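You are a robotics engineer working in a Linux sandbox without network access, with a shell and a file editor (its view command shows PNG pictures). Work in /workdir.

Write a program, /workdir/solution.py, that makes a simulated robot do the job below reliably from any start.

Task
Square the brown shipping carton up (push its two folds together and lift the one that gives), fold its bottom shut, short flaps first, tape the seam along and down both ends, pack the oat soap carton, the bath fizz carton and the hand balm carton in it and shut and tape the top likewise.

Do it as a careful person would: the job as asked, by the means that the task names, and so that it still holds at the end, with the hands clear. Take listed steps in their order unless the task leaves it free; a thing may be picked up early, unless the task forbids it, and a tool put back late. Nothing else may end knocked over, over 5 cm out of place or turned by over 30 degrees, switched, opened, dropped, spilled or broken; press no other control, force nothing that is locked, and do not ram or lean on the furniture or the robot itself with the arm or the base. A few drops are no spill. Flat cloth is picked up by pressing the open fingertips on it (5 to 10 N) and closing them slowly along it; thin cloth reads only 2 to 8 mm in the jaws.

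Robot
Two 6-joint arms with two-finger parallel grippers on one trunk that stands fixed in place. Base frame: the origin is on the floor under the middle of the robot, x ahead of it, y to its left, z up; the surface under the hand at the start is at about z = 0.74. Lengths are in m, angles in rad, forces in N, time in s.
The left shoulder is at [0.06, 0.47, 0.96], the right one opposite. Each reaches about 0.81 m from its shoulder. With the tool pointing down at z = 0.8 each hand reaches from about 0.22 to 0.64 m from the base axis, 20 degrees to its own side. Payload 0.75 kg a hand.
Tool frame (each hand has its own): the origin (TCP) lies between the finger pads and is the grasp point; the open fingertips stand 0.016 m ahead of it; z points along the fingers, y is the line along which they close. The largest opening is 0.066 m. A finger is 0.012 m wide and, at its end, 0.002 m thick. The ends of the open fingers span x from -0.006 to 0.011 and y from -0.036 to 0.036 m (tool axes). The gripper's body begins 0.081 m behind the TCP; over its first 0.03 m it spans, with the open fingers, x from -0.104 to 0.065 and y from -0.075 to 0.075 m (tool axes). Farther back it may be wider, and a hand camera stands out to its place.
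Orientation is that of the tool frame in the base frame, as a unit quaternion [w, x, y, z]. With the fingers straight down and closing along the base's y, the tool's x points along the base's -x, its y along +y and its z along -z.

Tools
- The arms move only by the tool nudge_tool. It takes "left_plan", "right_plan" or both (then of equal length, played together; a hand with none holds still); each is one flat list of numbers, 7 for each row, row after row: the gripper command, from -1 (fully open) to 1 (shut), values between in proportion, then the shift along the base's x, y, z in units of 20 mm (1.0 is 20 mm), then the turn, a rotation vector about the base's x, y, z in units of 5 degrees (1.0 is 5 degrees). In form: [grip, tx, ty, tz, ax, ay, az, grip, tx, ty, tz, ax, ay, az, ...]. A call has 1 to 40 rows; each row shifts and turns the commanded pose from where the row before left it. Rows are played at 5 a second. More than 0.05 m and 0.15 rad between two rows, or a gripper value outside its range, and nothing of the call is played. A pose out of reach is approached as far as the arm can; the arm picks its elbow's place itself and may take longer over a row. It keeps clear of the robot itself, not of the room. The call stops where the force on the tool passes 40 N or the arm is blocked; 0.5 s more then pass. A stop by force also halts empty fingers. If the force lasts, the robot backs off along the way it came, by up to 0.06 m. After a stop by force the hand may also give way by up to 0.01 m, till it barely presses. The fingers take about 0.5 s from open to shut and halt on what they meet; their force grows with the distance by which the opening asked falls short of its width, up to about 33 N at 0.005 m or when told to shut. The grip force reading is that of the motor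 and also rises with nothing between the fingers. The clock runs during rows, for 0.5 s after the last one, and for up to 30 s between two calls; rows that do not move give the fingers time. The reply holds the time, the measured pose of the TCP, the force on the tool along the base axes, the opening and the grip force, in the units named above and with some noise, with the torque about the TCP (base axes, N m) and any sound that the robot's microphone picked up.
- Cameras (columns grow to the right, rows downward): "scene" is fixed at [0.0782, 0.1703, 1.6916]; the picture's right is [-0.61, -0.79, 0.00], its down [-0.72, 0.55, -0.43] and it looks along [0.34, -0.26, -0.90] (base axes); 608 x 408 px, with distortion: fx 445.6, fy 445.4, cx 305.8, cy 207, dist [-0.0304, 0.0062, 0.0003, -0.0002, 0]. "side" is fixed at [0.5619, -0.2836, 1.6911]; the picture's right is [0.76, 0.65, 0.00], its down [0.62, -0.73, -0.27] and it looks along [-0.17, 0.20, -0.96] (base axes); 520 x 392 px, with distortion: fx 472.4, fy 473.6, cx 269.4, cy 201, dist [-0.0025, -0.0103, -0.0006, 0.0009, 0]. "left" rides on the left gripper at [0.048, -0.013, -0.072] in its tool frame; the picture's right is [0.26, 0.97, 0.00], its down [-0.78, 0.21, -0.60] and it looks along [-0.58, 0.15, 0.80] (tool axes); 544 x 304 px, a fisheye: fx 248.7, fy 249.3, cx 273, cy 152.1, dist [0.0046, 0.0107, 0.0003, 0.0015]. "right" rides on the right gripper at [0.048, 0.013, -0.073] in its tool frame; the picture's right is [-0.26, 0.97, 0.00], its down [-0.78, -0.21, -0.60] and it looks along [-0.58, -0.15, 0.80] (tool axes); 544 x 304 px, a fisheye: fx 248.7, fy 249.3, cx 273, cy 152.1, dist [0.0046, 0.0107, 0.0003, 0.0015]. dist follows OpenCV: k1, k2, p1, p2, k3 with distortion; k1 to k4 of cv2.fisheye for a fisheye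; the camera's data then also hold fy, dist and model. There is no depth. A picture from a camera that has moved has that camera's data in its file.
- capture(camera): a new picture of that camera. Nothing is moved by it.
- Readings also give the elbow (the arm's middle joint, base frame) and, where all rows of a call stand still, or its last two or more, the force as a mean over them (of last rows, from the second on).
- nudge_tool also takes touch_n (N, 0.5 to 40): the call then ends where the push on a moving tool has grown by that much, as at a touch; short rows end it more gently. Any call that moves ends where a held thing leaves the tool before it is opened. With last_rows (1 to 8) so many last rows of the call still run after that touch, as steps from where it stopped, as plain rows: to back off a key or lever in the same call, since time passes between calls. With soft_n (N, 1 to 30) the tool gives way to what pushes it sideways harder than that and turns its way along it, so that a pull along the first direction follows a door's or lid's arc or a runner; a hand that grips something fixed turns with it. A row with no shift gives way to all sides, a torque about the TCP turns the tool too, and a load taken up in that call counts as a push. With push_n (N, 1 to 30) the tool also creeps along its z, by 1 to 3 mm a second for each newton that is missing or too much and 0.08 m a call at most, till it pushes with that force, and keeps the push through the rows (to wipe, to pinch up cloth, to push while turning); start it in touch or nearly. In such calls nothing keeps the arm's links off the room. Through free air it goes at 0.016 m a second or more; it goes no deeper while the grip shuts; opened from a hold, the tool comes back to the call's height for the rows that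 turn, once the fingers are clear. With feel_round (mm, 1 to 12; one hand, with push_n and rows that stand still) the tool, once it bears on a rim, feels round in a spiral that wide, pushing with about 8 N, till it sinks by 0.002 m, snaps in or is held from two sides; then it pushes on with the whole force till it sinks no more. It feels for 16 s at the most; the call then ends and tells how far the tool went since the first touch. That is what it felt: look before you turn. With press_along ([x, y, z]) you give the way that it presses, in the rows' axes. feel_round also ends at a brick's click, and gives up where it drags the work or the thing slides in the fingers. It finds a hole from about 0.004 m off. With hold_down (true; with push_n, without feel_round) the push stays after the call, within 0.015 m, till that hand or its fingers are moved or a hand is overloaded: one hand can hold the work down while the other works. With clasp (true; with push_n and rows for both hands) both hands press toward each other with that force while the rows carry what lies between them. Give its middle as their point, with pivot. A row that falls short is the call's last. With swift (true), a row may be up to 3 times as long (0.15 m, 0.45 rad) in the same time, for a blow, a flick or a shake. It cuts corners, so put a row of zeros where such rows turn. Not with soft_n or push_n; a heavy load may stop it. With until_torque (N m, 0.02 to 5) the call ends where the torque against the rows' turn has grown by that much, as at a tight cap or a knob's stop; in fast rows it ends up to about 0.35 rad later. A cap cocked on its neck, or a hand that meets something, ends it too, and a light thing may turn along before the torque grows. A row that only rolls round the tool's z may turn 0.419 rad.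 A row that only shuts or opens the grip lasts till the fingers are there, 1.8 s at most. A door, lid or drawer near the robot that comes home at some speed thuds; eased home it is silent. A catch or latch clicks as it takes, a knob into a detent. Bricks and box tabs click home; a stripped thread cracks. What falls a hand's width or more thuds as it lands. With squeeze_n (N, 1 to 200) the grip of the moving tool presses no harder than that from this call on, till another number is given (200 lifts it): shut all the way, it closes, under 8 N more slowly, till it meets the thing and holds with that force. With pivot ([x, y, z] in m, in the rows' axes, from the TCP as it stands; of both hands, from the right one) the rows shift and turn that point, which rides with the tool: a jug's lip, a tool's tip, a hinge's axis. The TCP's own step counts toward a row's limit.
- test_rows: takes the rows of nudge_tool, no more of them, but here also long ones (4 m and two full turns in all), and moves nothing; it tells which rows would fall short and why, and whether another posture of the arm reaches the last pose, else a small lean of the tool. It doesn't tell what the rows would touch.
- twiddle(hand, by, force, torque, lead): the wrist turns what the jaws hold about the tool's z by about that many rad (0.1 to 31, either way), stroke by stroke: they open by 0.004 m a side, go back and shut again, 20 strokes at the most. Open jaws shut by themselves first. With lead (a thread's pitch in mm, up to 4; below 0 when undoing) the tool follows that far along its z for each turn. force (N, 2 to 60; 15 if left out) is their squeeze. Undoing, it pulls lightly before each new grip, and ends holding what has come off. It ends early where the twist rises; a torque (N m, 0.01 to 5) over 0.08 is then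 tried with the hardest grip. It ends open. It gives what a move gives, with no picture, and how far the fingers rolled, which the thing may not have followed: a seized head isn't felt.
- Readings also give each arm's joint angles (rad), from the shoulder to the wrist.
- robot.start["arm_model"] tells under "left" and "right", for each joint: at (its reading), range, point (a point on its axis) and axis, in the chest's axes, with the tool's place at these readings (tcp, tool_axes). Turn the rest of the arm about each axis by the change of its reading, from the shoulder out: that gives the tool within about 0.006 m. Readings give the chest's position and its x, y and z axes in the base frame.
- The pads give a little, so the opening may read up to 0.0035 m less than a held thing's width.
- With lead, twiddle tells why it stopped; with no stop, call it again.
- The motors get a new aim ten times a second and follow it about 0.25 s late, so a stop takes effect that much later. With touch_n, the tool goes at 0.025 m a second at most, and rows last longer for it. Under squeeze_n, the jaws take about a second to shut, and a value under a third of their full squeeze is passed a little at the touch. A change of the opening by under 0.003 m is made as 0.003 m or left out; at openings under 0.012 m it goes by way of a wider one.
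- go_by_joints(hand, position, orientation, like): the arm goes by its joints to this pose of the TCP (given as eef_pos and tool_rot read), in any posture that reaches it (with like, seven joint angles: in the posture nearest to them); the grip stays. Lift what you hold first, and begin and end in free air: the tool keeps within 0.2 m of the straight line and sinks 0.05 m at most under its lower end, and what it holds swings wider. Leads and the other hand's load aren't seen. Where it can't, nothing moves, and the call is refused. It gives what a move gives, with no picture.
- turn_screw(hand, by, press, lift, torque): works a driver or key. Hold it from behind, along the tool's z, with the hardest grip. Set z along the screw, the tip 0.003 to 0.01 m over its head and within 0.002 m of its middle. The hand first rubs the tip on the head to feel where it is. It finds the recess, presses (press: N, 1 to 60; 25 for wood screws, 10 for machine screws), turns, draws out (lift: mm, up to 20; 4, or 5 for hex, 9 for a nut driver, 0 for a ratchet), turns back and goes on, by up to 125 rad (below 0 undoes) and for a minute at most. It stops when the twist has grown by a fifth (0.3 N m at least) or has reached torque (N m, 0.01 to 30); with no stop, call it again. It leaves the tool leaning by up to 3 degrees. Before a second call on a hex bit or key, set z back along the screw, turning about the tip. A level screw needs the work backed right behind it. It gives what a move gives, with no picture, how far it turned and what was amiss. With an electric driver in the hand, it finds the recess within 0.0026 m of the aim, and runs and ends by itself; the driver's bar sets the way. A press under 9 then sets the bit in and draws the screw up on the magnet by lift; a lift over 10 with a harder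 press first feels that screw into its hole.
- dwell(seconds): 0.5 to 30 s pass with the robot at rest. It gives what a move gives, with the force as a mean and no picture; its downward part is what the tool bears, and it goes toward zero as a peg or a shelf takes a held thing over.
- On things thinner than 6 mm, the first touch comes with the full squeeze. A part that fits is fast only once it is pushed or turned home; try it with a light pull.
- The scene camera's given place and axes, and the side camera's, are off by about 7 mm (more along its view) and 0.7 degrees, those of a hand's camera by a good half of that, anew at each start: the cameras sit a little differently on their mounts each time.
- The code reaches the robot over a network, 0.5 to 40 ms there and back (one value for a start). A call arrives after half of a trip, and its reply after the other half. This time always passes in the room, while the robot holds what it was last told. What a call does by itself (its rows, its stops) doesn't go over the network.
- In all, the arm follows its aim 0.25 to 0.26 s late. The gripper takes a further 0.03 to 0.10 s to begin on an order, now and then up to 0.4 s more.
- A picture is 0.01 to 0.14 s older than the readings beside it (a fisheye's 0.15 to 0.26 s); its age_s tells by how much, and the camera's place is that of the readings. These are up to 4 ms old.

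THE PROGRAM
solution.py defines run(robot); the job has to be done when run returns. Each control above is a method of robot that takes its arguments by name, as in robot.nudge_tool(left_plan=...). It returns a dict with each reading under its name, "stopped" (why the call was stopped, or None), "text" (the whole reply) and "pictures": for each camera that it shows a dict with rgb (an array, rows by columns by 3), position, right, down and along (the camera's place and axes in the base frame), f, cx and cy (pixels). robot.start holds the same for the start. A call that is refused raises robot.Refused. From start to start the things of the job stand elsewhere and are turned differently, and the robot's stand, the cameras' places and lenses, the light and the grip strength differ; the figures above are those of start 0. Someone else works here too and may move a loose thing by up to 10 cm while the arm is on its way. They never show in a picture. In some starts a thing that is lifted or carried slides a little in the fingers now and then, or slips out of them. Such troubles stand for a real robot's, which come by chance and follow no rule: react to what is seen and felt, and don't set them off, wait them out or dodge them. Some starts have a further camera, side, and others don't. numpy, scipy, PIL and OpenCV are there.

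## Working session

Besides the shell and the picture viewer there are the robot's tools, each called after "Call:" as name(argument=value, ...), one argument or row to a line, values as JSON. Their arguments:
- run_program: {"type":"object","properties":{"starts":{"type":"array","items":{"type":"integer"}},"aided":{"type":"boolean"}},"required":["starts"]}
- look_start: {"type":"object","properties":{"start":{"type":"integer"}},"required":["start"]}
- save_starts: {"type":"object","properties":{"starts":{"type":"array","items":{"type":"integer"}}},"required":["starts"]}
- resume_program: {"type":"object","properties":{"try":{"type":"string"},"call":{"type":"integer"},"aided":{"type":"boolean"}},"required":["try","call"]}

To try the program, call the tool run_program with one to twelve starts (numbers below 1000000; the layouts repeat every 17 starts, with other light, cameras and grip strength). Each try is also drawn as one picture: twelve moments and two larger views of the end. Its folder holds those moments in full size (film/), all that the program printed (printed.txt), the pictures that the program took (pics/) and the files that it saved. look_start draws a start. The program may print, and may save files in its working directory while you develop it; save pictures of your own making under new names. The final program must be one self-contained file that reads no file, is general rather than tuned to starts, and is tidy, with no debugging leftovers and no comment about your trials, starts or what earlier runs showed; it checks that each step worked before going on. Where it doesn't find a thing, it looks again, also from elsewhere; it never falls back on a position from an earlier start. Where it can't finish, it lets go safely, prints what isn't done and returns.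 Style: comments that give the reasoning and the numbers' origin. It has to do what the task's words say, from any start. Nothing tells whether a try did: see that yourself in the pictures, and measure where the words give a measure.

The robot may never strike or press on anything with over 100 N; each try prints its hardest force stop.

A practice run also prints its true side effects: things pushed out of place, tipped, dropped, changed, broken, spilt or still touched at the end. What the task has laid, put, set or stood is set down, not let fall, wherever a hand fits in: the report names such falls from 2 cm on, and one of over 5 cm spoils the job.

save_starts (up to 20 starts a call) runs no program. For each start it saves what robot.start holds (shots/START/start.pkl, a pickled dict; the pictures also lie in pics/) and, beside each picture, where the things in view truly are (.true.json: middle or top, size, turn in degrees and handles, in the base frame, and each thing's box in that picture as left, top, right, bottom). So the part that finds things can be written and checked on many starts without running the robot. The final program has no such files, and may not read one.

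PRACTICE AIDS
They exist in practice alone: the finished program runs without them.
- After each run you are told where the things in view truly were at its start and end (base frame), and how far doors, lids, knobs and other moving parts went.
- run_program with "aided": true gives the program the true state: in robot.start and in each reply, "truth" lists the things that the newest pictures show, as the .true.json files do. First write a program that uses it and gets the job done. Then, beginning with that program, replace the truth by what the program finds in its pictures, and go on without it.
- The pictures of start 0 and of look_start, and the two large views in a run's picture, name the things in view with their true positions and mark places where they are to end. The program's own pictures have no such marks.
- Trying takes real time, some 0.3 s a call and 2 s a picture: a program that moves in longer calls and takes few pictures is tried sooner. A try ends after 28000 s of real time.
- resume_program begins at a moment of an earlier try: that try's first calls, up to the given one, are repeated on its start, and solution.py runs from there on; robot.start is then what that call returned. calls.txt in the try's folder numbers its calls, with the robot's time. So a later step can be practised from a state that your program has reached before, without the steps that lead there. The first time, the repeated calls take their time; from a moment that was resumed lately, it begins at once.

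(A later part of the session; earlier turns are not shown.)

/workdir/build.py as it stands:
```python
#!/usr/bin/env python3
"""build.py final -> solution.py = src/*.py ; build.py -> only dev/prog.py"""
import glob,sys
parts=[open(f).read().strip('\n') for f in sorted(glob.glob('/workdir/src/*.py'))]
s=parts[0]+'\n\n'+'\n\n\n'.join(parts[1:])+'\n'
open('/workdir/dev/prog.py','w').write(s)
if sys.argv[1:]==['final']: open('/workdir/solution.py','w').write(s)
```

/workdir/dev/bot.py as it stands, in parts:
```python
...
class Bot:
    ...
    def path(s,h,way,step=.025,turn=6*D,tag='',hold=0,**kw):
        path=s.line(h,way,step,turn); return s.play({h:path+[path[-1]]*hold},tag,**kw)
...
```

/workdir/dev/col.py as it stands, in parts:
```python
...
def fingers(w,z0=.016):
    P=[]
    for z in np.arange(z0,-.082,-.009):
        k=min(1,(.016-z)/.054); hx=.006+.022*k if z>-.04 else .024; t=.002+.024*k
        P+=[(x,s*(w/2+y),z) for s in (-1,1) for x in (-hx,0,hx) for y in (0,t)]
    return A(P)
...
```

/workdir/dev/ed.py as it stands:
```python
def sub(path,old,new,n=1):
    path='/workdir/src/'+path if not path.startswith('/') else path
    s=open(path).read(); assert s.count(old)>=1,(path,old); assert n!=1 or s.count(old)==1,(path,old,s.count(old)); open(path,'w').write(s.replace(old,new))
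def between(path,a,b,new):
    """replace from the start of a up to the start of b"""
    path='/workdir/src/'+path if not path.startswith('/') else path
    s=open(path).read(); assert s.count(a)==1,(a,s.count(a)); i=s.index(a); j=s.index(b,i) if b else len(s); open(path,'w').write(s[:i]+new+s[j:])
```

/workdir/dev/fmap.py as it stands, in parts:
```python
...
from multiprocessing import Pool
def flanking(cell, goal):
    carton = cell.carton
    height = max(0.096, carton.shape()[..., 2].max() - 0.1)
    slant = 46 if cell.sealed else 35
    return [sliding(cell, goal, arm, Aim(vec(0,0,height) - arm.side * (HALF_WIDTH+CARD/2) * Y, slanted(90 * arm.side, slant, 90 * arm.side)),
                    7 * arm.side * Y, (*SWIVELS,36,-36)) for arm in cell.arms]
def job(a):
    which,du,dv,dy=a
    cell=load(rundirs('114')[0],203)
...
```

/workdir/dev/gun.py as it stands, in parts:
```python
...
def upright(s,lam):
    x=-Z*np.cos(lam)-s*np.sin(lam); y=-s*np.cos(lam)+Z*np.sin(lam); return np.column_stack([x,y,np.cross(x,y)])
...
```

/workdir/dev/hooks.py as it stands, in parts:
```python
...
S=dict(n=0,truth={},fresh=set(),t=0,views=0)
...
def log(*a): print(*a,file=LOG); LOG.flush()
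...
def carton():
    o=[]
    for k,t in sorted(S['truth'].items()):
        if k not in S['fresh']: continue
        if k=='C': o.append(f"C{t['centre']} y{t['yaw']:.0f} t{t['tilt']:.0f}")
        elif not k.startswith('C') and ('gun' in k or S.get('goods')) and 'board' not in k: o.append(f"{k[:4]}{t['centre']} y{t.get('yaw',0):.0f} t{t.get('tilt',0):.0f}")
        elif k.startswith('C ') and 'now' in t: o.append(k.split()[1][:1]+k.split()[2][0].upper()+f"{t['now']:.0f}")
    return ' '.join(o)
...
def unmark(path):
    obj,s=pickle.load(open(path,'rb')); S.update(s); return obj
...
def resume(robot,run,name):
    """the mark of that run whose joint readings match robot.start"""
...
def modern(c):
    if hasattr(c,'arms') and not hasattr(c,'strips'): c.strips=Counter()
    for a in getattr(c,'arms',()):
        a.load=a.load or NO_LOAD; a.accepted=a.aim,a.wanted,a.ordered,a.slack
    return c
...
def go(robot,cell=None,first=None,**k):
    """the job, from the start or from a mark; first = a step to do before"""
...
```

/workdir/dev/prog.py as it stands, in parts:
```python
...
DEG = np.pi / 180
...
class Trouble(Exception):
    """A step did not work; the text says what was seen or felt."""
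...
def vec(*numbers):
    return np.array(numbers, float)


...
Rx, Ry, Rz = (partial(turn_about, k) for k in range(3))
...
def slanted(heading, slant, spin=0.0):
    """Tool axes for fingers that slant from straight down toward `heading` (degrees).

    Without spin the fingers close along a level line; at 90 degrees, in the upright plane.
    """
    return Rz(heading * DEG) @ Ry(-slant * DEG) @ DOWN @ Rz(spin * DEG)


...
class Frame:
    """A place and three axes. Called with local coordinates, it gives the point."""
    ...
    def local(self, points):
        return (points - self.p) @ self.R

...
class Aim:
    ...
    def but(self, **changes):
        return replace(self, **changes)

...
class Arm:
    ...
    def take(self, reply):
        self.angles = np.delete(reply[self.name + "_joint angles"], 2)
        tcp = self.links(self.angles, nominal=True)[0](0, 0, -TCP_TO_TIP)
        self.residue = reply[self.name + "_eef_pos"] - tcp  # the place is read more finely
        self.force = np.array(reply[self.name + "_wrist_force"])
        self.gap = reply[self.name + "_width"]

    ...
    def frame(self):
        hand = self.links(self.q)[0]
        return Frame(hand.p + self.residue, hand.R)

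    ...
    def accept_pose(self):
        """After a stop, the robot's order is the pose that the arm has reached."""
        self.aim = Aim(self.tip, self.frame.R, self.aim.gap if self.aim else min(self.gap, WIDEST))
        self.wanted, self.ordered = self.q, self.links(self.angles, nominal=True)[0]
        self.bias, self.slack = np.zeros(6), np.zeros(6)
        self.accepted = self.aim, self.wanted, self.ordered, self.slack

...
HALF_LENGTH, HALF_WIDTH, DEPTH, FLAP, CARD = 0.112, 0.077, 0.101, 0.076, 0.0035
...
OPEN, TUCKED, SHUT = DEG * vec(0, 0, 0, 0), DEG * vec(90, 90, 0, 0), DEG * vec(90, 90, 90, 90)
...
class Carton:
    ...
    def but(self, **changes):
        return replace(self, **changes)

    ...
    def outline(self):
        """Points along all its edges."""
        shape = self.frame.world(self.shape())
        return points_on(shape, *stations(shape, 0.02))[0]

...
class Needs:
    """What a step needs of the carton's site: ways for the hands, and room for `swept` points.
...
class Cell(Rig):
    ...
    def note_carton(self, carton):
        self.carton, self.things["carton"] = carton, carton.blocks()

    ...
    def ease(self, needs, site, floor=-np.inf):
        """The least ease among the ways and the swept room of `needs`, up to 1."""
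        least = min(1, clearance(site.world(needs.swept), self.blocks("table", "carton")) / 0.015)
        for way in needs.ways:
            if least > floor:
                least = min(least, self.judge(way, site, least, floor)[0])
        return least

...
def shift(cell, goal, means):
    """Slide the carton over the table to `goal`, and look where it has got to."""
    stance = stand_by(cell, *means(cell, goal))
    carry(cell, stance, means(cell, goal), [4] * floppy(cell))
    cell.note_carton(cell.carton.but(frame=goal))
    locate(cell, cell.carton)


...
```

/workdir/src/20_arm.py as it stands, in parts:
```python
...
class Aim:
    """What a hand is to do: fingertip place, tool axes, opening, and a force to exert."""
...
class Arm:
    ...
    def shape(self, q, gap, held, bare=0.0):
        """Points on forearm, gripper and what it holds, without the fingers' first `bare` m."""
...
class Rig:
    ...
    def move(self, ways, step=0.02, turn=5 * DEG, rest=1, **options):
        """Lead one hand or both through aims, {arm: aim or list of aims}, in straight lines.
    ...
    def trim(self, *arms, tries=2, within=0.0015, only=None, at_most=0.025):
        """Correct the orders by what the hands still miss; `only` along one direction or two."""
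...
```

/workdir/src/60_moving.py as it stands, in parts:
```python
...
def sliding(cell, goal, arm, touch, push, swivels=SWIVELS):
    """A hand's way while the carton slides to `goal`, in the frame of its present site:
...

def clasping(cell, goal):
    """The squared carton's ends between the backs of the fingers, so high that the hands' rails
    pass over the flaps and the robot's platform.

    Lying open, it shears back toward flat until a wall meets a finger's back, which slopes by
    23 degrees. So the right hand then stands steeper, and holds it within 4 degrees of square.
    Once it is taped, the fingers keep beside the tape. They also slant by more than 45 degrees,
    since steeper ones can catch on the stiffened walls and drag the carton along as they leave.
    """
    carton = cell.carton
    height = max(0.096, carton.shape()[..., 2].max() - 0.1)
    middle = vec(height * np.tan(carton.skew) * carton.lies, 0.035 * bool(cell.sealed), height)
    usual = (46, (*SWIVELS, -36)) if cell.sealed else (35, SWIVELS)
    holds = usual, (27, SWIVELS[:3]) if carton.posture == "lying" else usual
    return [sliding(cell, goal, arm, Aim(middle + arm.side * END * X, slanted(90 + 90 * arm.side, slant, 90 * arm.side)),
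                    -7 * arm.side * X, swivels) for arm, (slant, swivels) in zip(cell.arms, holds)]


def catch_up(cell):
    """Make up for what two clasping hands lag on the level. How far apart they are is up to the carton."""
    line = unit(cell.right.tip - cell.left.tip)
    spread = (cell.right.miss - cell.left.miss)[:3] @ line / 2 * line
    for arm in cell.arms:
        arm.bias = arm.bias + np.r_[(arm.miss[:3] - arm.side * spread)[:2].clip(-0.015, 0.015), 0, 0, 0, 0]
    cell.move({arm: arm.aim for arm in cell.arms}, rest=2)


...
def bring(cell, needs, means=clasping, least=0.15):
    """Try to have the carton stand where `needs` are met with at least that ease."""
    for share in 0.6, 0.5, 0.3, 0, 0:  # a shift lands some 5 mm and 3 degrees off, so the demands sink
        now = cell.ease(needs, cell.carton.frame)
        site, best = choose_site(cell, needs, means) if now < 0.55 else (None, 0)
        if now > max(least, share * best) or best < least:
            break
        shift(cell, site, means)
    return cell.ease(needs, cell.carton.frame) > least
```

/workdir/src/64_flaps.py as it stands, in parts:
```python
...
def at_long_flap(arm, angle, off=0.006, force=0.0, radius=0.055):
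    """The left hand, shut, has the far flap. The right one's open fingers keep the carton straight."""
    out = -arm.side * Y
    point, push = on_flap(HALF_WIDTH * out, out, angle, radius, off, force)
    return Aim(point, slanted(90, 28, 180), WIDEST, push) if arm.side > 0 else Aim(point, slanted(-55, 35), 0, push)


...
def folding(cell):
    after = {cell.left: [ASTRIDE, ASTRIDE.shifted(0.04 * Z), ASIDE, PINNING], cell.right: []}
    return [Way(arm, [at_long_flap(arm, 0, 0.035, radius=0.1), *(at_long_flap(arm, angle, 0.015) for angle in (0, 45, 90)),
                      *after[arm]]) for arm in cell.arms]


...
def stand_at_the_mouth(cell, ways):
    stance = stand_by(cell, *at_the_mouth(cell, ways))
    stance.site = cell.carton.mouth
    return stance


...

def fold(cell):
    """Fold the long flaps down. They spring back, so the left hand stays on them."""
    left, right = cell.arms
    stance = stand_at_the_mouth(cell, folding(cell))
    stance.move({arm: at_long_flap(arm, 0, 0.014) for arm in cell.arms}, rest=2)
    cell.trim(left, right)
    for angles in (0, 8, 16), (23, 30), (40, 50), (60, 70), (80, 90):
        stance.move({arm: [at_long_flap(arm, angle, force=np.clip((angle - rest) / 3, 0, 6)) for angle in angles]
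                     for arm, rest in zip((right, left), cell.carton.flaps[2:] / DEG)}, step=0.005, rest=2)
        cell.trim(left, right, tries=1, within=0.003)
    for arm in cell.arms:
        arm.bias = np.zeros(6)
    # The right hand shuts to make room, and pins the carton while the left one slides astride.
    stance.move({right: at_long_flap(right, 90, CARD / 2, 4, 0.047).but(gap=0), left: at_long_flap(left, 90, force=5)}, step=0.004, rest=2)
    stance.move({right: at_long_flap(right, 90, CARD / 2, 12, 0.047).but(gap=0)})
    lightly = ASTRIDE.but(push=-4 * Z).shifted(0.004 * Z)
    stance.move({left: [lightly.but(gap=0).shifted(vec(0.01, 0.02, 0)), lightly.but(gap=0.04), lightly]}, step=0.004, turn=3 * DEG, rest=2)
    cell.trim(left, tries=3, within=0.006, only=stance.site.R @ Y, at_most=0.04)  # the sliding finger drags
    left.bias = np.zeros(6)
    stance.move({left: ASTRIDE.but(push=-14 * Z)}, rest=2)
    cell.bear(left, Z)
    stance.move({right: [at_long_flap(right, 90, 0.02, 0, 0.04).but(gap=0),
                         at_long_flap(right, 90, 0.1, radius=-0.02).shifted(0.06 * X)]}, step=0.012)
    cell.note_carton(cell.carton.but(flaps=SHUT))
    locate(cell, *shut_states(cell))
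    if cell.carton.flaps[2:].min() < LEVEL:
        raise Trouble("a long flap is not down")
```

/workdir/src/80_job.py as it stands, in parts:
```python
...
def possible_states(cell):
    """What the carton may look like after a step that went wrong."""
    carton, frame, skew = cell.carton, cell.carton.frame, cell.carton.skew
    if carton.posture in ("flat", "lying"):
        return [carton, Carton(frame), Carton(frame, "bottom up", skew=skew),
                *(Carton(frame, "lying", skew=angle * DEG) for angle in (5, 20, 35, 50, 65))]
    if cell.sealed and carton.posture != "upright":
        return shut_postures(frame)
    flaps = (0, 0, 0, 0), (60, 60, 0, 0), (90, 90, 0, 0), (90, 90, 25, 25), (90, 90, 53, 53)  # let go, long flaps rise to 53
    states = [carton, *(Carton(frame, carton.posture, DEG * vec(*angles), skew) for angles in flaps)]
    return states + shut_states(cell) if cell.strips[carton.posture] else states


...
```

```bash
cd /workdir/dev && python3 - <<'E'
from ed import *
sub('60_moving.py','''    carton = cell.carton
    height = max(0.096, carton.shape()[..., 2].max() - 0.1)
    middle = vec(''','''    carton = cell.carton
    height = clasp_height(carton)
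    middle = vec(''')
sub('60_moving.py','''def clasping(cell, goal):
    """The squared carton's ends between the backs of the fingers, so high that the hands' rails
    pass over the flaps and the robot's platform.
''','''def clasp_height(carton):
    """So high that the hands' rails pass over the flaps and the robot's platform."""
    return max(0.096, carton.shape()[..., 2].max() - 0.1)


def clasping(cell, goal):
    """The squared carton's ends between the backs of the fingers.
''')
sub('60_moving.py','''def catch_up(cell):''','''def flanking(cell, goal):
    """The standing carton's long walls, clasped likewise. This serves where an end is out of reach."""
    return [sliding(cell, goal, arm, Aim(vec(0, -arm.side * (HALF_WIDTH + CARD / 2), clasp_height(cell.carton)),
                                         slanted(90 * arm.side, 46 if cell.sealed else 35, 90 * arm.side)), 7 * arm.side * Y)
            for arm in cell.arms]


def catch_up(cell):''')
sub('60_moving.py','''    return cell.ease(needs, cell.carton.frame) > least
''','''    if cell.ease(needs, cell.carton.frame) > least:
        return True
    return means is clasping and not cell.carton.lies and bring(cell, needs, flanking, least)
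''')
between('64_flaps.py','''def fold(cell):''','''    for arm in cell.arms:
        arm.bias = np.zeros(6)
    # The right''','''def push_long_flaps(cell, stance, rests):
    """Follow long flaps down from upright. `rests` gives, by hand, where its flap begins to resist."""
    for angles in (0, 8, 16), (23, 30), (40, 50), (60, 70), (80, 90):
        stance.move({arm: [at_long_flap(arm, angle, force=np.clip((angle - rest) / 3, 0, 6)) for angle in angles]
                     for arm, rest in rests.items()}, step=0.005, rest=2)
        cell.trim(*rests, tries=1, within=0.003)


def fold(cell):
    """Fold the long flaps down. They spring back, so the left hand stays on them."""
    left, right = cell.arms
    stance = stand_at_the_mouth(cell, folding(cell))
    stance.move({arm: at_long_flap(arm, 0, 0.014) for arm in cell.arms}, rest=2)
    cell.trim(left, right)
    rests = dict(zip((right, left), cell.carton.flaps[2:] / DEG))
    stiff, soft = sorted(rests, key=rests.get)
    if rests[stiff] < 10 and rests[soft] > 20:
        # A crease that was folded before cannot stand up to a new one. So it goes first, and pins the carton.
        stance.move({stiff: at_long_flap(stiff, 0)})
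        push_long_flaps(cell, stance, {soft: rests.pop(soft)})
        stance.move({soft: at_long_flap(soft, 90, force=16)})
    push_long_flaps(cell, stance, rests)
''')
sub('80_job.py','''    flaps = (0, 0, 0, 0), (60, 60, 0, 0), (90, 90, 0, 0), (90, 90, 25, 25), (90, 90, 53, 53)  # let go, long flaps rise to 53
''','''    long_flaps = (0, 0), (25, 25), (0, 30), (30, 0), (53, 53)  # let go from level, they rise to 53
    flaps = (0, 0, 0, 0), (60, 60, 0, 0), *((90, 90, *angles) for angles in long_flaps)
''')
E
cd .. && ./build.py && grep -n "    def call" -A40 src/20_arm.py | cut -d- -f2- | cut -c1-170; grep -n "^class Rig" -A22 src/20_arm.py | cut -d- -f2- | cut -c1-170; grep -n "^class Arm" -A62 src/20_arm.py | cut -d- -f2- | cut -c1-170
```

```text
267:    def call(self, control, **arguments):
        """Use one of the robot's controls, and keep the arms' orders in step with the robot's."""
        try:
            reply = getattr(self.robot, control)(**arguments)
        except self.robot.Refused as why:
            for arm in self.arms:
                arm.aim, arm.wanted, arm.ordered, arm.slack = arm.accepted
            raise Refusal(f"the robot refused a move: {why}") from None
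        self.sounds += "".join(line for line in reply["text"].split("\n") if "heard" in line)
        if "left_eef_pos" not in reply:
            return reply
        for arm in self.arms:
            arm.take(reply)
            aim, bias = arm.aim, arm.bias
            if reply["stopped"] or f"{arm.name} hand out of reach" in reply["text"]:
                arm.accept_pose()
            if arm.name + "_plan" not in arguments and arguments.get("hand") != arm.name:
                arm.aim, arm.bias = aim, bias  # a bystander takes its aim up again
            arm.accepted = arm.aim, arm.wanted, arm.ordered, arm.slack
        for arm in self.arms:
            # Nothing that is carried is under 19 mm thick.
            if arm.held is not None and (arm.gap < 0.012 or f"({arm.name} hand): the held thing" in (reply["stopped"] or "")):
                name, points = arm.cargo, arm.frame.world(arm.held)
                self.things[name] = [Block(vec(*points.min(0)[:2], TABLE), vec(*points.max(0)[:2], TABLE + 0.06))]
                arm.forget_held()
                raise Trouble(f"the {name} slipped out of the {arm.name} hand")
        return reply

    def move(self, ways, step=0.02, turn=5 * DEG, rest=1, **options):
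        """Lead one hand or both through aims, {arm: aim or list of aims}, in straight lines.

        A row takes 0.2 s, so `step` and `turn` set the speed; `rest` rows stand still at the end.
        """
        ways = {arm: [arm.aim] + listed(way) for arm, way in ways.items()}
        rows = []
        for legs in zip(*(zip(way, way[1:]) for way in ways.values())):
            count = 1 + int(max(max(length(b.tip - a.tip) / step, length(turn_of(b.R @ a.R.T)) / turn,
                                    length(b.push - a.push) / 3) for a, b in legs) - 1e-6)
            rows += [[a.toward(b, (k + 1) / count) for a, b in legs] for k in range(count)]
        rows += rows[-1:] * rest
        while rows:
246:class Rig:
    """Both arms, and the blocks that they have to keep clear of."""

    def __init__(self, robot):
        self.robot = robot
        self.left, self.right = self.arms = Arm("left"), Arm("right")
        self.sounds = ""
        self.random = np.random.default_rng(0)
        # The robot's platform overhangs the table, 0.1 m higher, up to x = 0.183.
        self.things = {"table": [Block((0, -1, 0.5), (1.2, 1, TABLE))],
                       "platform": [Block((-0.25, -0.65, 0.77), (0.186, 0.65, 0.842))]}
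        for arm in self.arms:
            arm.take(robot.start)
            arm.accept_pose()

    def blocks(self, *without):
        return [b for name, blocks in self.things.items() if name not in without for b in blocks]

    def other(self, arm):
        return self.left if arm is self.right else self.right

    def call(self, control, **arguments):
        """Use one of the robot's controls, and keep the arms' orders in step with the robot's."""
74:class Arm:
    """One arm: its kinematics, its calibration, its last readings and its last order."""

    def __init__(self, name):
        self.name = name
        self.side = 1 if name == "right" else -1  # also the end of the carton that it works at
        self.shoulder = vec(0.06, -0.47 * self.side, 0.96)
        # Six joint offsets, the camera's shift and turn on its mount, the base's shift.
        self.errors = np.zeros(15)
        self.slack = np.zeros(6)    # -1 to 1: which way each joint's friction last resisted
        self.bias = np.zeros(6)     # correction of place and turn, found by `Rig.trim`
        self.contact = np.zeros(3)  # the point that does the work, in the tool's axes
        self.load = NO_LOAD         # (middle in the tool's axes, weight) of a held thing
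        self.held = None            # points on it, in the tool's axes
        self.cargo = None           # its name
        self.put_back = None        # a function that takes it back to where it lay
        self.aim = self.wanted = self.ordered = self.accepted = None
        self.angles = self.residue = self.force = self.gap = None

    # ---- kinematics

    def links(self, q, nominal=False):
        """Fingertip frame, then a point on each joint's axis and that axis."""
        shoulder = self.shoulder if nominal else self.shoulder + self.errors[12:]
        upper = Rz(self.side * q[0]) @ Ry(q[1])
        fore = upper @ Ry(q[2])
        rolled = fore @ Rz(self.side * q[3])
        R = rolled @ Ry(q[4]) @ Rz(self.side * q[5])
        elbow = shoulder + upper @ UPPER_ARM
        wrist = elbow + FOREARM * fore[:, 2]
        points = np.array([shoulder, shoulder, elbow, elbow, wrist, wrist])
        axes = np.array([self.side * Z, upper[:, 1], upper[:, 1], self.side * fore[:, 2],
                         rolled[:, 1], self.side * R[:, 2]])
        return Frame(wrist + WRIST_TO_TIP * R[:, 2], R), points, axes

    def jacobian(self, q, point):
        _, points, axes = self.links(q)
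        return np.vstack([np.cross(axes, point - points).T, axes.T])

    def solve(self, tip, R, bend=1):
        """Joint angles for one pose or many. `bend` is the sign of the wrist's bend."""
        x, y, z = np.moveaxis(tip - WRIST_TO_TIP * R[..., 2] - self.shoulder - self.errors[12:], -1, 0)
        upper, out = length(UPPER_ARM), np.hypot(x, y)
        cosine = (out ** 2 + z ** 2 - upper ** 2 - FOREARM ** 2) / (2 * upper * FOREARM)
        elbow = np.arccos(np.clip(cosine, -1, 1))
        waist = np.arctan2(y, x)
        lift = np.arctan2(out, z) - np.arctan2(FOREARM * np.sin(elbow), upper + FOREARM * np.cos(elbow))
        M = Ry(-lift - elbow) @ Rz(-waist) @ R
        return np.stack([self.side * waist, lift - CRANK, elbow + CRANK,
                         self.side * np.arctan2(bend * M[..., 1, 2], bend * M[..., 0, 2]),
                         bend * np.arccos(np.clip(M[..., 2, 2], -1, 1)),
                         self.side * np.arctan2(bend * M[..., 2, 1], -bend * M[..., 2, 0])], -1)

    def room(self, q):
        """The least angle left to a joint's end, or to a straight wrist (which is singular)."""
        read = q - self.errors[:6]
        return min(np.min(read - LOWEST), np.min(HIGHEST - read), np.min(np.abs(read[..., 4])))

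    def comfortable(self, q):
        """Whether a posture is fit to be chosen freely. A nearly straight elbow can snap through."""
        return self.room(q) > 5 * DEG and q[2] > CRANK + 35 * DEG

    def reserve(self, q, load):
```

```bash
cd /workdir && cat > solution.py <<'E'
import sys; sys.path.insert(0,'/workdir/dev')
from hooks import *
def run(robot):
    cell=modern(unmark('/workdir/runs/114_start191/mark_203.pk')); cell.robot=robot; S['n']=339
    for a in cell.arms: a.take(robot.start); a.accept_pose()
    modern(cell)
    cell.note_carton(cell.carton.but(flaps=SHUT))
    go(robot,cell,first=recover,patience=3,stop=lambda what,name,cell: what=='turning it over',watch=('fold','push_long','carry'))
E
```

```text
(no output)
```

Call:
resume_program(
  try="113_start191",
  call=339,
  aided=true,
)

```text
start 191: the program ran to its end; ended at 918 s after 213 calls; force stops 0; side effects: none; picture: runs/117_start191/film.png
truly, at the start (base frame, m): brown shipping carton middle [0.492, -0.207, 0.742], turned -84.0 degrees; oat soap carton middle [0.487, 0.091, 0.764], turned 71.0 degrees; brown shipping carton inside top [0.448, -0.212, 0.818], turned -84.0 degrees; bath fizz carton middle [0.414, 0.132, 0.768], turned 71.0 degrees; hand balm carton middle [0.337, 0.153, 0.765], turned 71.0 degrees; brown shipping carton left bottom flap middle [0.404, -0.181, 0.748], turned to 0.0 degrees (shut 90.0, open 0.0); brown shipping carton front bottom flap middle [0.404, -0.216, 0.742], turned to 0.0 degrees (shut 90.0, open 0.0); brown shipping carton left wall middle [0.489, -0.172, 0.748], turned to 2.0 degrees (shut 90.0, open 0.0); green work board middle [0.414, 0.127, 0.744], turned 71.0 degrees; brown shipping carton back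 bottom flap middle [0.418, -0.365, 0.751], turned to 0.0 degrees (shut 90.0, open 0.0); brown shipping carton right bottom flap middle [0.425, -0.4, 0.744], turned to -0.0 degrees (shut 90.0, open 0.0); brown shipping carton back wall middle [0.507, -0.357, 0.751], turned to 178.0 degrees (shut 90.0, open 0.0); brown shipping carton left top flap middle [0.573, -0.164, 0.748], turned to 0.0 degrees (shut 90.0, open 0.0); brown shipping carton right wall middle [0.51, -0.392, 0.744], turned to 2.0 degrees (shut 90.0, open 0.0); brown shipping carton front top flap middle [0.581, -0.199, 0.742], turned to 0.0 degrees (shut 90.0, open 0.0); brown shipping carton back top flap middle [0.595, -0.348, 0.751], turned to 0.0 degrees (shut 90.0, open 0.0)
truly, at the end (base frame, m): brown shipping carton middle [0.314, -0.196, 0.866], turned -31.0 degrees; oat soap carton middle [0.487, 0.091, 0.764], turned 71.0 degrees; brown shipping carton inside top [0.354, -0.13, 0.911], turned -31.0 degrees; bath fizz carton middle [0.414, 0.132, 0.768], turned 71.0 degrees; hand balm carton middle [0.337, 0.153, 0.765], turned 71.0 degrees; brown shipping carton right bottom flap middle [0.414, -0.168, 0.912], turned to 91.7 degrees (shut 90.0, open 0.0); brown shipping carton left bottom flap middle [0.29, -0.09, 0.913], turned to 91.0 degrees (shut 90.0, open 0.0); brown shipping carton right wall middle [0.448, -0.187, 0.866], turned to 91.7 degrees (shut 90.0, open 0.0); brown shipping carton left wall middle [0.257, -0.071, 0.866], turned to 91.7 degrees (shut 90.0, open 0.0); brown shipping carton back bottom flap middle [0.37, -0.095, 0.917], turned to 90.4 degrees (shut 90.0, open 0.0); brown shipping carton front bottom flap middle [0.334, -0.163, 0.917], turned to 90.3 degrees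 (shut 90.0, open 0.0); brown shipping carton back wall middle [0.39, -0.062, 0.866], turned to 88.3 degrees (shut 90.0, open 0.0); brown shipping carton right top flap middle [0.448, -0.187, 0.782], turned to 0.0 degrees (shut 90.0, open 0.0); brown shipping carton left top flap middle [0.257, -0.071, 0.782], turned to -0.0 degrees (shut 90.0, open 0.0); brown shipping carton front top flap middle [0.315, -0.195, 0.778], turned to 1.1 degrees (shut 90.0, open 0.0); brown shipping carton back top flap middle [0.39, -0.063, 0.778], turned to 1.3 degrees (shut 90.0, open 0.0)
truly, parts that move: brown shipping carton left bottom flap turns from 90 (shut) to 0 (open) degrees: 0 at the start, 0 to 91.3 on the way, 91 at the end; brown shipping carton front bottom flap turns from 90 (shut) to 0 (open) degrees: 0 at the start, -6.7 to 90.4 on the way, 90.3 at the end; brown shipping carton left wall turns from 90 (shut) to 0 (open) degrees: 2 at the start, 2 to 92.2 on the way, 91.7 at the end; brown shipping carton back bottom flap turns from 90 (shut) to 0 (open) degrees: 0 at the start, 0 to 90.4 on the way, 90.4 at the end; brown shipping carton right bottom flap turns from 90 (shut) to 0 (open) degrees: -0 at the start, -0 to 93.1 on the way, 91.7 at the end; brown shipping carton back wall turns from 90 (shut) to 0 (open) degrees: 178 at the start, 87.8 to 178 on the way, 88.3 at the end; brown shipping carton left top flap turns from 90 (shut) to 0 (open) degrees: 0 at the start, 0 to 0 on the way, -0 at the end; brown shipping carton right wall turns from 90 (shut) to 0 (open) degrees: 2 at the start, 2 to 92.2 on the way, 91.7 at the end
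stopped at 552
calls 552 t 918 wall 635
```

```bash
cd /workdir && d=$(ls -d runs/*_start191 | tail -1); grep -E "find |confirm|^      |STEP|PRINT|DID" $d/log.txt | cut -c1-150 | head -70
```

```text
STEP first recover wall 182s
   find bottom up n4 (0.12,) found 0.46 at [356 -86] -21.4 off [-49 44] 12.5 truth [2 1] -0.4 h0.4 skew 2.3 flaps [88 89 93 77] 0.3s
   find bottom up n4 (0.12,) found 0.44 at [354 -86] -21.7 off [-51 44] 12.3 truth [0 0] -0.7 h0.7 skew 3.3 flaps [0 0 0 0] 0.3s
   find bottom up n4 (0.12,) found 0.50 at [356 -86] -21.4 off [-50 44] 12.5 truth [2 1] -0.4 h0.9 skew 2.0 flaps [74 62 0 0] 0.4s
   find bottom up n4 (0.12,) found 0.59 at [356 -86] -21.3 off [-50 44] 12.6 truth [2 1] -0.3 h0.6 skew 2.2 flaps [88 94 0 0] 0.4s
   find bottom up n4 (0.12,) found 0.59 at [356 -86] -21.3 off [-49 44] 12.6 truth [2 1] -0.3 h0.1 skew 2.4 flaps [88 94 32 28] 0.4s
   find bottom up n4 (0.12,) found 0.70 at [356 -86] -21.3 off [-49 44] 12.6 truth [2 1] -0.3 h0.8 skew 2.6 flaps [89 95 0 28] 0.4s
   find bottom up n4 (0.12,) found 0.51 at [356 -86] -21.5 off [-50 45] 12.4 truth [2 1] -0.5 h-1.2 skew 1.7 flaps [86 92 31 0] 0.4s
   find bottom up n4 (0.12,) found 0.55 at [356 -86] -21.4 off [-49 44] 12.5 truth [2 1] -0.4 h0.5 skew 2.1 flaps [89 93 57 53] 0.3s
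STEP closing its bottom close wall 199s
   confirm bottom up found 0.82 off [-2.4 0.0] -0.4 truth [-0 1] -0.6
      365 C [0 -1] 1 t90 bT-0 fT1 lT-0 lW87 rT0 R [-0 -97 -24] [-0 -0 1] L [-0 94 -22] [-0 -1 0]
      367 C [0 -1] 1 t90 bT-0 fT1 lT-0 lW87 rT0 R [-0 -92 -22] [-1 -2 1] L [-1 94 -27] [-3 1 -1]
      369 C [0 -1] 1 t90 bT-0 fT1 lT-0 lW87 rT0 R [0 -92 -24] [1 0 1] L [0 92 -22] [-2 1 -0]
      371 C [1 2] -0 t90 bT-0 fT0 lT-0 lW87 rT0 R [-0 -77 -25] [-1 -11 1] L [4 81 -22] [-1 9 0]
      373 C [1 2] -0 t92 bT-0 fT0 lT-0 lW87 rT0 R [0 -77 -15] [0 -9 -3] L [2 81 -17] [-0 8 -2]
      375 C [1 2] -0 t91 bT-0 fT0 lT-0 lW87 rT0 R [-0 -77 -11] [0 -8 -3] L [3 81 -10] [1 8 -2]
      377 C [4 -36] -11 t88 bT-0 fT0 lT-0 lW87 rT0 R [-13 -116 -9] [-1 -5 -2] L [19 38 0] [-4 10 0]
      379 C [2 -38] -10 t90 bT1 fT0 lT-0 lW87 rT0 R [-13 -117 -25] [-2 -9 4] L [19 38 -25] [5 7 4]
      381 C [2 -38] -10 t90 bT1 fT-0 lT-0 lW87 rT0 R [-16 -156 56] [0 0 -1] L [22 78 48] [-1 0 -2]
   find bottom up n2 (0.06,) found 0.80 at [342 -122] -32.6 off [-0 2] -1.1 truth [0 -1] -0.6 h0.1 skew 1.7 flaps [89 92 0 27] 0.2s
   confirm bottom up found 0.81 off [2.8 -1.8] 1.3 truth [3 -2] 0.7
      398 C [-3 2] -1 t90 bT1 fT-0 lT-0 lW87 rT0 R [2 -91 55] [-1 0 2] L [-0 92 56] [2 -0 2]
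      400 C [-3 2] -1 t90 bT1 fT-0 lT-0 lW87 rT0 R [0 -91 54] [-1 0 1] L [-0 91 55] [-1 1 1]
      402 C [0 5] -1 t90 bT1 fT-0 lT-0 lW87 rT0 R [-1 -82 53] [-0 -2 -1] L [-0 91 55] [1 -0 2]
      404 C [-1 5] 0 t90 bT1 fT-0 lT-0 lW87 rT0 R [-1 -82 54] [0 -1 -1] L [-1 67 55] [-4 2 0]
      406 C [0 5] -1 t90 bT1 fT-0 lT-0 lW87 rT0 R [-1 -82 54] [-1 -3 0] L [2 54 51] [-4 2 -1]
      408 C [-4 3] -1 t90 bT0 fT1 lT-0 lW88 rT0 R [-1 -82 54] [-1 -2 0] L [-4 32 35] [-3 5 2]
      410 C [-4 3] -1 t90 bT0 fT1 lT-0 lW87 rT0 R [-1 -81 54] [-0 -3 1] L [-3 34 37] [0 2 0]
      412 C [-1 3] -1 t90 bT0 fT1 lT-0 lW87 rT0 R [-1 -81 55] [-0 -2 0] L [1 27 28] [-0 1 7]
      414 C [-1 5] -1 t90 bT2 fT0 lT-0 lW87 rT0 R [-1 -81 55] [-0 -2 0] L [0 27 23] [3 -2 7]
      416 C [-1 5] -1 t90 bT2 fT1 lT-0 lW87 rT0 R [-0 -81 55] [1 -2 -0] L [0 25 6] [-2 -1 11]
      418 C [-1 5] -1 t90 bT2 fT1 lT-0 lW87 rT0 R [-0 -81 55] [-1 -2 0] L [0 25 6] [-6 3 7]
      420 C [-1 5] -1 t90 bT2 fT1 lT-0 lW87 rT0 R [-0 -81 55] [1 -1 0] L [0 25 5] [1 -1 24]
      422 C [-1 7] -1 t90 bT4 fT-1 lT-0 lW87 rT0 R [-2 -66 54] [-0 -8 1] L [1 27 5] [-5 4 26]
      424 C [-1 8] -1 t90 bT4 fT-1 lT-0 lW87 rT0 R [-2 -54 50] [-1 -8 3] L [1 28 5] [-5 4 26]
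      426 C [-1 8] -1 t90 bT4 fT-1 lT-0 lW87 rT0 R [-2 -37 38] [0 -7 2] L [1 28 5] [-4 3 25]
      428 C [-1 8] -1 t90 bT4 fT-1 lT-0 lW87 rT0 R [-2 -39 41] [0 -2 2] L [1 28 5] [-2 3 25]
      430 C [-1 8] -1 t90 bT4 fT-1 lT-0 lW87 rT0 R [-2 -28 26] [-1 -4 6] L [1 28 5] [-2 2 24]
      432 C [-1 7] -1 t90 bT4 fT-1 lT-0 lW87 rT0 R [-2 -24 7] [-0 -2 10] L [1 28 5] [0 0 23]
      434 C [-1 8] -1 t90 bT4 fT-1 lT-0 lW87 rT0 R [-2 -23 7] [-3 -7 12] L [1 28 5] [-4 3 26]
      436 C [7 2] -1 t90 bT1 fT2 lT-0 lW90 rT0 R [-6 -28 7] [-2 2 6] L [-0 23 7] [-0 2 4]
      438 C [10 2] -1 t90 bT0 fT2 lT-0 lW92 rT0 R [-6 -28 6] [-2 -1 20] L [-0 23 7] [-2 1 3]
      440 C [10 2] 0 t90 bT-0 fT2 lT-0 lW92 rT0 R [-6 -28 6] [-2 -1 25] L [-35 9 6] [-4 4 7]
      442 C [11 1] 0 t90 bT-0 fT3 lT-0 lW92 rT0 R [-6 -29 6] [-2 -3 26] L [-32 5 6] [-3 6 6]
      444 C [10 2] 0 t90 bT-0 fT2 lT-0 lW92 rT0 R [-6 -28 6] [-2 2 22] L [-33 5 5] [7 -3 20]
      447 C [10 2] 0 t90 bT0 fT2 lT-0 lW92 rT0 R [59 -97 100] [-1 0 -3] L [-34 6 6] [5 -1 16]
   find bottom up n2 (0.06,) found 0.70 at [352 -130] -31.5 off [10 1] -0.1 truth [1 -2] -0.5 h-0.5 skew -1.0 flaps [90 90 89 89] 0.2s
DID fold
DID fetch_gun
DID run_tape
   find bottom up n2 (0.06,) found 0.74 at [352 -127] -31.6 off [-1 2] -0.1 truth [-3 1] -0.6 h1.9 skew -1.6 flaps [90 90 89 89] 0.1s
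STEP closing its bottom close wall 627s
STEP turning it over roll wall 635s
```

```bash
cd /workdir && cat > solution.py <<'E'
import sys; sys.path.insert(0,'/workdir/dev')
from hooks import *
def lopsided(cell):
    f=prog.at_long_flap
    prog.at_long_flap=lambda arm,angle,off=.006,force=0.,radius=.055: f(arm,angle,off,force,radius+(arm.side*.009 if radius==.055 else 0))
    try: prog.fold(cell)
    finally: prog.at_long_flap=f
    raise Trouble('lopsided fold went through')
def displace(cell):
    goal=cell.carton.frame@Frame(vec(.02,.03,0),Rz(14*DEG)); log('FLANK',cell.ease(Needs(flanking(cell,goal),cell.carton.frame.local(cell.carton.but(frame=goal).outline())),cell.carton.frame))
    S['watch']=('carry',); shift(cell,goal,flanking); S['watch']=()
def run(robot):
    cell=resume(robot,'114_start191','203')
    go(robot,cell,first=lopsided,patience=4,stop=lambda what,name,cell: what.startswith('packing the bath'))
    if cell.packed: go(robot,cell,first=displace,patience=4,stop=None)
E
```

```text
(no output)
```

Call:
resume_program(
  try="114_start191",
  call=203,
  aided=true,
)

```text
start 191: the program ran to its end; ended at 1388 s after 742 calls; force stops 0; side effects: none; picture: runs/118_start191/film.png
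truly, at the start (base frame, m): brown shipping carton middle [0.492, -0.207, 0.742], turned -84.0 degrees; oat soap carton middle [0.487, 0.091, 0.764], turned 71.0 degrees; brown shipping carton inside top [0.448, -0.212, 0.818], turned -84.0 degrees; bath fizz carton middle [0.414, 0.132, 0.768], turned 71.0 degrees; hand balm carton middle [0.337, 0.153, 0.765], turned 71.0 degrees; brown shipping carton left bottom flap middle [0.404, -0.181, 0.748], turned to 0.0 degrees (shut 90.0, open 0.0); brown shipping carton front bottom flap middle [0.404, -0.216, 0.742], turned to 0.0 degrees (shut 90.0, open 0.0); brown shipping carton left wall middle [0.489, -0.172, 0.748], turned to 2.0 degrees (shut 90.0, open 0.0); green work board middle [0.414, 0.127, 0.744], turned 71.0 degrees; brown shipping carton back bottom flap middle [0.418, -0.365, 0.751], turned to 0.0 degrees (shut 90.0, open 0.0); brown shipping carton right bottom flap middle [0.425, -0.4, 0.744], turned to -0.0 degrees (shut 90.0, open 0.0); brown shipping carton back wall middle [0.507, -0.357, 0.751], turned to 178.0 degrees (shut 90.0, open 0.0); brown shipping carton left top flap middle [0.573, -0.164, 0.748], turned to 0.0 degrees (shut 90.0, open 0.0); brown shipping carton right wall middle [0.51, -0.392, 0.744], turned to 2.0 degrees (shut 90.0, open 0.0); brown shipping carton front top flap middle [0.581, -0.199, 0.742], turned to 0.0 degrees (shut 90.0, open 0.0); brown shipping carton back top flap middle [0.595, -0.348, 0.751], turned to 0.0 degrees (shut 90.0, open 0.0)
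truly, at the end (base frame, m): brown shipping carton middle [0.44, -0.098, 0.792], turned -36.0 degrees; oat soap carton middle [0.383, -0.124, 0.762], turned -125.0 degrees; brown shipping carton inside top [0.395, -0.161, 0.748], turned -36.0 degrees; bath fizz carton middle [0.422, -0.167, 0.766], turned -127.0 degrees; hand balm carton middle [0.388, -0.155, 0.799], turned 53.0 degrees; brown shipping carton back top flap middle [0.369, -0.19, 0.843], turned to 90.3 degrees (shut 90.0, open 0.0); brown shipping carton back wall middle [0.347, -0.221, 0.792], turned to 88.6 degrees (shut 90.0, open 0.0); red tape gun middle [0.437, -0.607, 0.769], turned 5.0 degrees; brown shipping carton right top flap middle [0.454, -0.202, 0.838], turned to 91.0 degrees (shut 90.0, open 0.0); brown shipping carton right wall middle [0.484, -0.225, 0.792], turned to 91.4 degrees (shut 90.0, open 0.0); brown shipping carton left top flap middle [0.333, -0.118, 0.839], turned to 90.6 degrees (shut 90.0, open 0.0); brown shipping carton front top flap middle [0.417, -0.129, 0.843], turned to 90.4 degrees (shut 90.0, open 0.0); brown shipping carton back bottom flap middle [0.369, -0.19, 0.742], turned to 90.0 degrees (shut 90.0, open 0.0); brown shipping carton left wall middle [0.302, -0.095, 0.792], turned to 91.4 degrees (shut 90.0, open 0.0); brown shipping carton left bottom flap middle [0.333, -0.118, 0.745], turned to 89.7 degrees (shut 90.0, open 0.0)
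truly, parts that move: brown shipping carton left bottom flap turns from 90 (shut) to 0 (open) degrees: 0 at the start, 0 to 158.6 on the way, 89.7 at the end; brown shipping carton front bottom flap turns from 90 (shut) to 0 (open) degrees: 0 at the start, -0.3 to 90.6 on the way, 90 at the end; brown shipping carton left wall turns from 90 (shut) to 0 (open) degrees: 2 at the start, 2 to 135 on the way, 91.4 at the end; brown shipping carton back bottom flap turns from 90 (shut) to 0 (open) degrees: 0 at the start, 0 to 90.4 on the way, 90 at the end; brown shipping carton right bottom flap turns from 90 (shut) to 0 (open) degrees: -0 at the start, -0 to 160.1 on the way, 89.8 at the end; brown shipping carton back wall turns from 90 (shut) to 0 (open) degrees: 178 at the start, 45 to 178 on the way, 88.6 at the end; brown shipping carton left top flap turns from 90 (shut) to 0 (open) degrees: 0 at the start, -1 to 153.7 on the way, 90.6 at the end; brown shipping carton right wall turns from 90 (shut) to 0 (open) degrees: 2 at the start, 2 to 135 on the way, 91.4 at the end
[#237 t334] Trouble while first: lopsided fold went through
stopped at 572
calls 572 t 850 wall 841
[#572 t850] Trouble while first: the hands have no room there
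[#945 t1388] The carton is packed and taped shut.
calls 945 t 1388 wall 1518
```

```bash
cd /workdir && d=$(ls -d runs/*_start191 | tail -1); grep -E "find |^      |STEP|PRINT|DID|FLANK" $d/log.txt | cut -c1-150 | head -70
```

```text
STEP first lopsided wall 242s
   find bottom up n2 (0.06,) found 0.74 at [381 -155] -34.3 off [11 2] -0.3 truth [-1 -1] 0.7 h-0.7 skew -0.3 flaps [90 90 89 88] 0.5s
DID fold
PRINT Trouble while first: lopsided fold went through
STEP first recover wall 284s
   find bottom up n4 (0.12,) found 0.46 at [377 -153] -35.2 off [-5 -1] -0.9 truth [-6 -1] -0.2 h1.9 skew -3.4 flaps [85 85 79 70] 0.4s
   find bottom up n4 (0.12,) found 0.21 at [433 -192] -35.1 off [63 -1] -0.8 truth [62 -0] -0.1 h0.3 skew 3.1 flaps [0 0 0 0] 0.4s
   find bottom up n4 (0.12,) found 0.46 at [379 -154] -35.3 off [-2 -1] -1.0 truth [-4 -1] -0.3 h-4.1 skew -1.8 flaps [61 56 0 0] 0.5s
   find bottom up n4 (0.12,) found 0.49 at [377 -154] -34.5 off [-3 -2] -0.1 truth [-5 -1] 0.5 h0.2 skew -2.5 flaps [82 82 0 0] 0.5s
   find bottom up n4 (0.12,) found 0.52 at [377 -152] -35.7 off [-5 -1] -1.4 truth [-7 -0] -0.7 h3.0 skew -3.8 flaps [85 84 41 29] 0.5s
   find bottom up n4 (0.12,) found 0.51 at [377 -153] -35.3 off [-5 -1] -0.9 truth [-6 -0] -0.3 h0.2 skew -3.4 flaps [83 81 0 27] 0.5s
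   find bottom up n4 (0.12,) found 0.55 at [377 -154] -34.7 off [-4 -2] -0.4 truth [-5 -1] 0.3 h3.7 skew -2.4 flaps [86 87 52 0] 0.5s
   find bottom up n4 (0.12,) found 0.63 at [377 -153] -35.1 off [-4 -1] -0.7 truth [-6 -1] -0.1 h2.8 skew -3.2 flaps [86 86 51 54] 0.4s
STEP closing its bottom close wall 304s
   find bottom up n2 (0.06,) found 0.64 at [362 -156] -34.9 off [-0 -1] 0.1 truth [-2 -2] 0.1 h1.1 skew 0.5 flaps [80 83 50 52] 0.3s
   find bottom up n2 (0.06,) found 0.67 at [368 -158] -35.0 off [7 2] -0.3 truth [-2 0] -0.0 h0.6 skew -1.2 flaps [87 89 89 88] 0.3s
DID fold
DID fetch_gun
DID run_tape
   find bottom up n2 (0.06,) found 0.72 at [366 -158] -35.1 off [-2 -1] -0.1 truth [-4 -1] -0.1 h2.8 skew -2.5 flaps [87 89 89 88] 0.2s
STEP closing its bottom close wall 602s
STEP turning it over roll wall 608s
   find bottom up n2 (0.06,) found 0.64 at [413 -192] -77.1 off [-3 9] -5.1 truth [-7 -2] -0.1 h-0.2 skew -1.4 flaps [87 89 89 88] 0.3s
   find bottom up n4 (0.12,) found 0.67 at [424 -192] -79.9 off [2 7] -1.3 truth [-1 -155] 1.1 h-1.5 skew 2.7 flaps [90 90 90 90] 0.7s
   find upright n4 (0.12,) found 0.74 at [423 -191] -80.4 off [1 6] -1.9 truth [-2 -2] 0.6 h-3.0 skew 1.2 flaps [0 0 0 0] 0.5s
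   find bottom near n4 (0.12,) found 0.49 at [394 -198] -81.3 off [2 -24] -2.7 truth [-0 -32] -0.3 h15.0 skew -0.3 flaps [0 0 0 0] 0.4s
   find bottom far n4 (0.12,) found 0.48 at [468 -188] -80.9 off [7 52] -2.4 truth [2 44] 0.1 h12.6 skew -0.1 flaps [0 0 0 0] 0.4s
STEP packing the oat soap carton pack wall 716s
   find upright n2 (0.06,) found 0.74 at [388 -224] -79.5 off [-2 1] 0.2 truth [-4 -2] 0.5 h-2.3 skew 2.2 flaps [0 0 0 0] 0.3s
STEP packing the oat soap carton pack wall 776s
   find upright n2 (0.06,) found 0.71 at [389 -222] -79.7 off [-1 1] -0.1 truth [-2 -2] 0.3 h-2.4 skew 2.4 flaps [0 0 0 0] 0.5s
STEP packing the oat soap carton pack wall 838s
STEP packing the bath fizz carton pack wall 841s
STEP first displace wall 841s
FLANK -0.956675951425876
PRINT Trouble while first: the hands have no room there
STEP first recover wall 842s
   find upright n4 (0.12,) found 0.62 at [389 -222] -80.2 off [-1 -0] -0.5 truth [-3 -2] -0.2 h-2.5 skew 0.8 flaps [0 0 0 0] 0.6s
   find upright n4 (0.12,) found 0.62 at [389 -222] -80.2 off [-1 -0] -0.5 truth [-3 -2] -0.2 h-2.5 skew 0.8 flaps [0 0 0 0] 0.5s
   find upright n4 (0.12,) found 0.52 at [388 -221] -80.2 off [-2 -1] -0.6 truth [-4 -2] -0.2 h-0.4 skew 0.8 flaps [62 59 0 0] 0.6s
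   find upright n4 (0.12,) found 0.50 at [388 -221] -80.2 off [-2 -1] -0.6 truth [-4 -2] -0.2 h0.0 skew 0.7 flaps [87 79 0 0] 0.9s
   find upright n4 (0.12,) found 0.37 at [387 -220] -80.7 off [-3 -2] -1.1 truth [-5 -4] -0.7 h-0.7 skew 0.9 flaps [86 91 29 31] 0.5s
   find upright n4 (0.12,) found 0.38 at [388 -220] -80.5 off [-2 -1] -0.9 truth [-4 -2] -0.5 h-0.5 skew -0.0 flaps [86 90 0 34] 0.7s
   find upright n4 (0.12,) found 0.48 at [386 -220] -80.3 off [-3 -3] -0.6 truth [-5 -4] -0.3 h1.0 skew 1.8 flaps [87 89 31 0] 0.8s
   find upright n4 (0.12,) found 0.42 at [387 -220] -80.4 off [-3 -2] -0.7 truth [-5 -4] -0.4 h-0.2 skew 1.3 flaps [87 93 60 56] 0.5s
STEP packing the bath fizz carton pack wall 860s
STEP packing the bath fizz carton pack wall 896s
   find upright n2 (0.06,) found 0.56 at [390 -217] -80.4 off [-4 2] -0.2 truth [-2 -1] -0.4 h-0.8 skew 2.0 flaps [0 0 0 0] 0.7s
STEP packing the bath fizz carton pack wall 948s
STEP packing the hand balm carton pack wall 952s
STEP packing the hand balm carton pack wall 982s
   find upright n2 (0.06,) found 0.69 at [388 -215] -79.0 off [-2 -2] 1.4 truth [-5 -3] 1.0 h-1.4 skew 2.7 flaps [0 0 0 0] 0.5s
STEP packing the hand balm carton pack wall 1032s
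STEP closing its top close wall 1035s
      751 C [5 -2] -1 t90 bT1 fT-0 lT-1 lW91 rT-0 R [127 34 -9] [1 -0 2] L [-130 35 -6] [-5 -2 0]
      753 C [5 -2] -1 t90 bT1 fT-0 lT-1 lW91 rT-0 R [129 35 -9] [1 -0 1] L [-127 35 -8] [-4 -4 -0]
      755 C [5 -2] -1 t90 bT1 fT-0 lT-1 lW91 rT-0 R [129 35 -10] [1 -1 0] L [-128 34 -10] [1 1 -0]
      757 C [5 1] -2 t90 bT1 fT-0 lT-1 lW91 rT-0 R [122 35 -11] [11 1 -4] L [-115 42 -10] [-8 3 1]
      759 C [-55 19] 40 t90 bT1 fT-0 lT-1 lW91 rT-0 R [7 121 -8] [9 1 -0] L [-175 -32 -11] [-3 -3 1]
      762 C [-55 13] 44 t90 bT1 fT-0 lT-1 lW92 rT-0 R [-0 120 -8] [7 4 -2] L [-171 -46 -10] [-10 -7 2]
      764 C [-55 12] 44 t90 bT1 fT-0 lT-1 lW91 rT-0 R [23 146 71] [-0 -3 -1] L [-203 -71 63] [2 1 -2]
   find upright n2 (0.06,) found 0.69 at [388 -155] -34.7 off [2 -8] -0.1 truth [-6 0] 0.3 h-4.1 skew 2.1 flaps [0 0 0 0] 0.5s
   find upright n2 (0.06,) found 0.68 at [389 -161] -35.0 off [3 -2] -1.3 truth [-6 -1] 0.0 h-1.1 skew 1.1 flaps [85 90 0 0] 0.3s
DID tuck
   find upright n2 (0.06,) found 0.71 at [393 -160] -35.3 off [1 3] -0.5 truth [-2 -0] 0.7 h-1.5 skew 1.8 flaps [87 89 90 90] 0.3s
DID fold
DID fetch_gun
DID run_tape
   find upright n2 (0.06,) found 0.67 at [394 -157] -36.5 off [-1 3] -1.1 truth [-3 2] -0.5 h-1.4 skew 1.5 flaps [87 89 90 90] 0.2s
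STEP closing its top close wall 1507s
```

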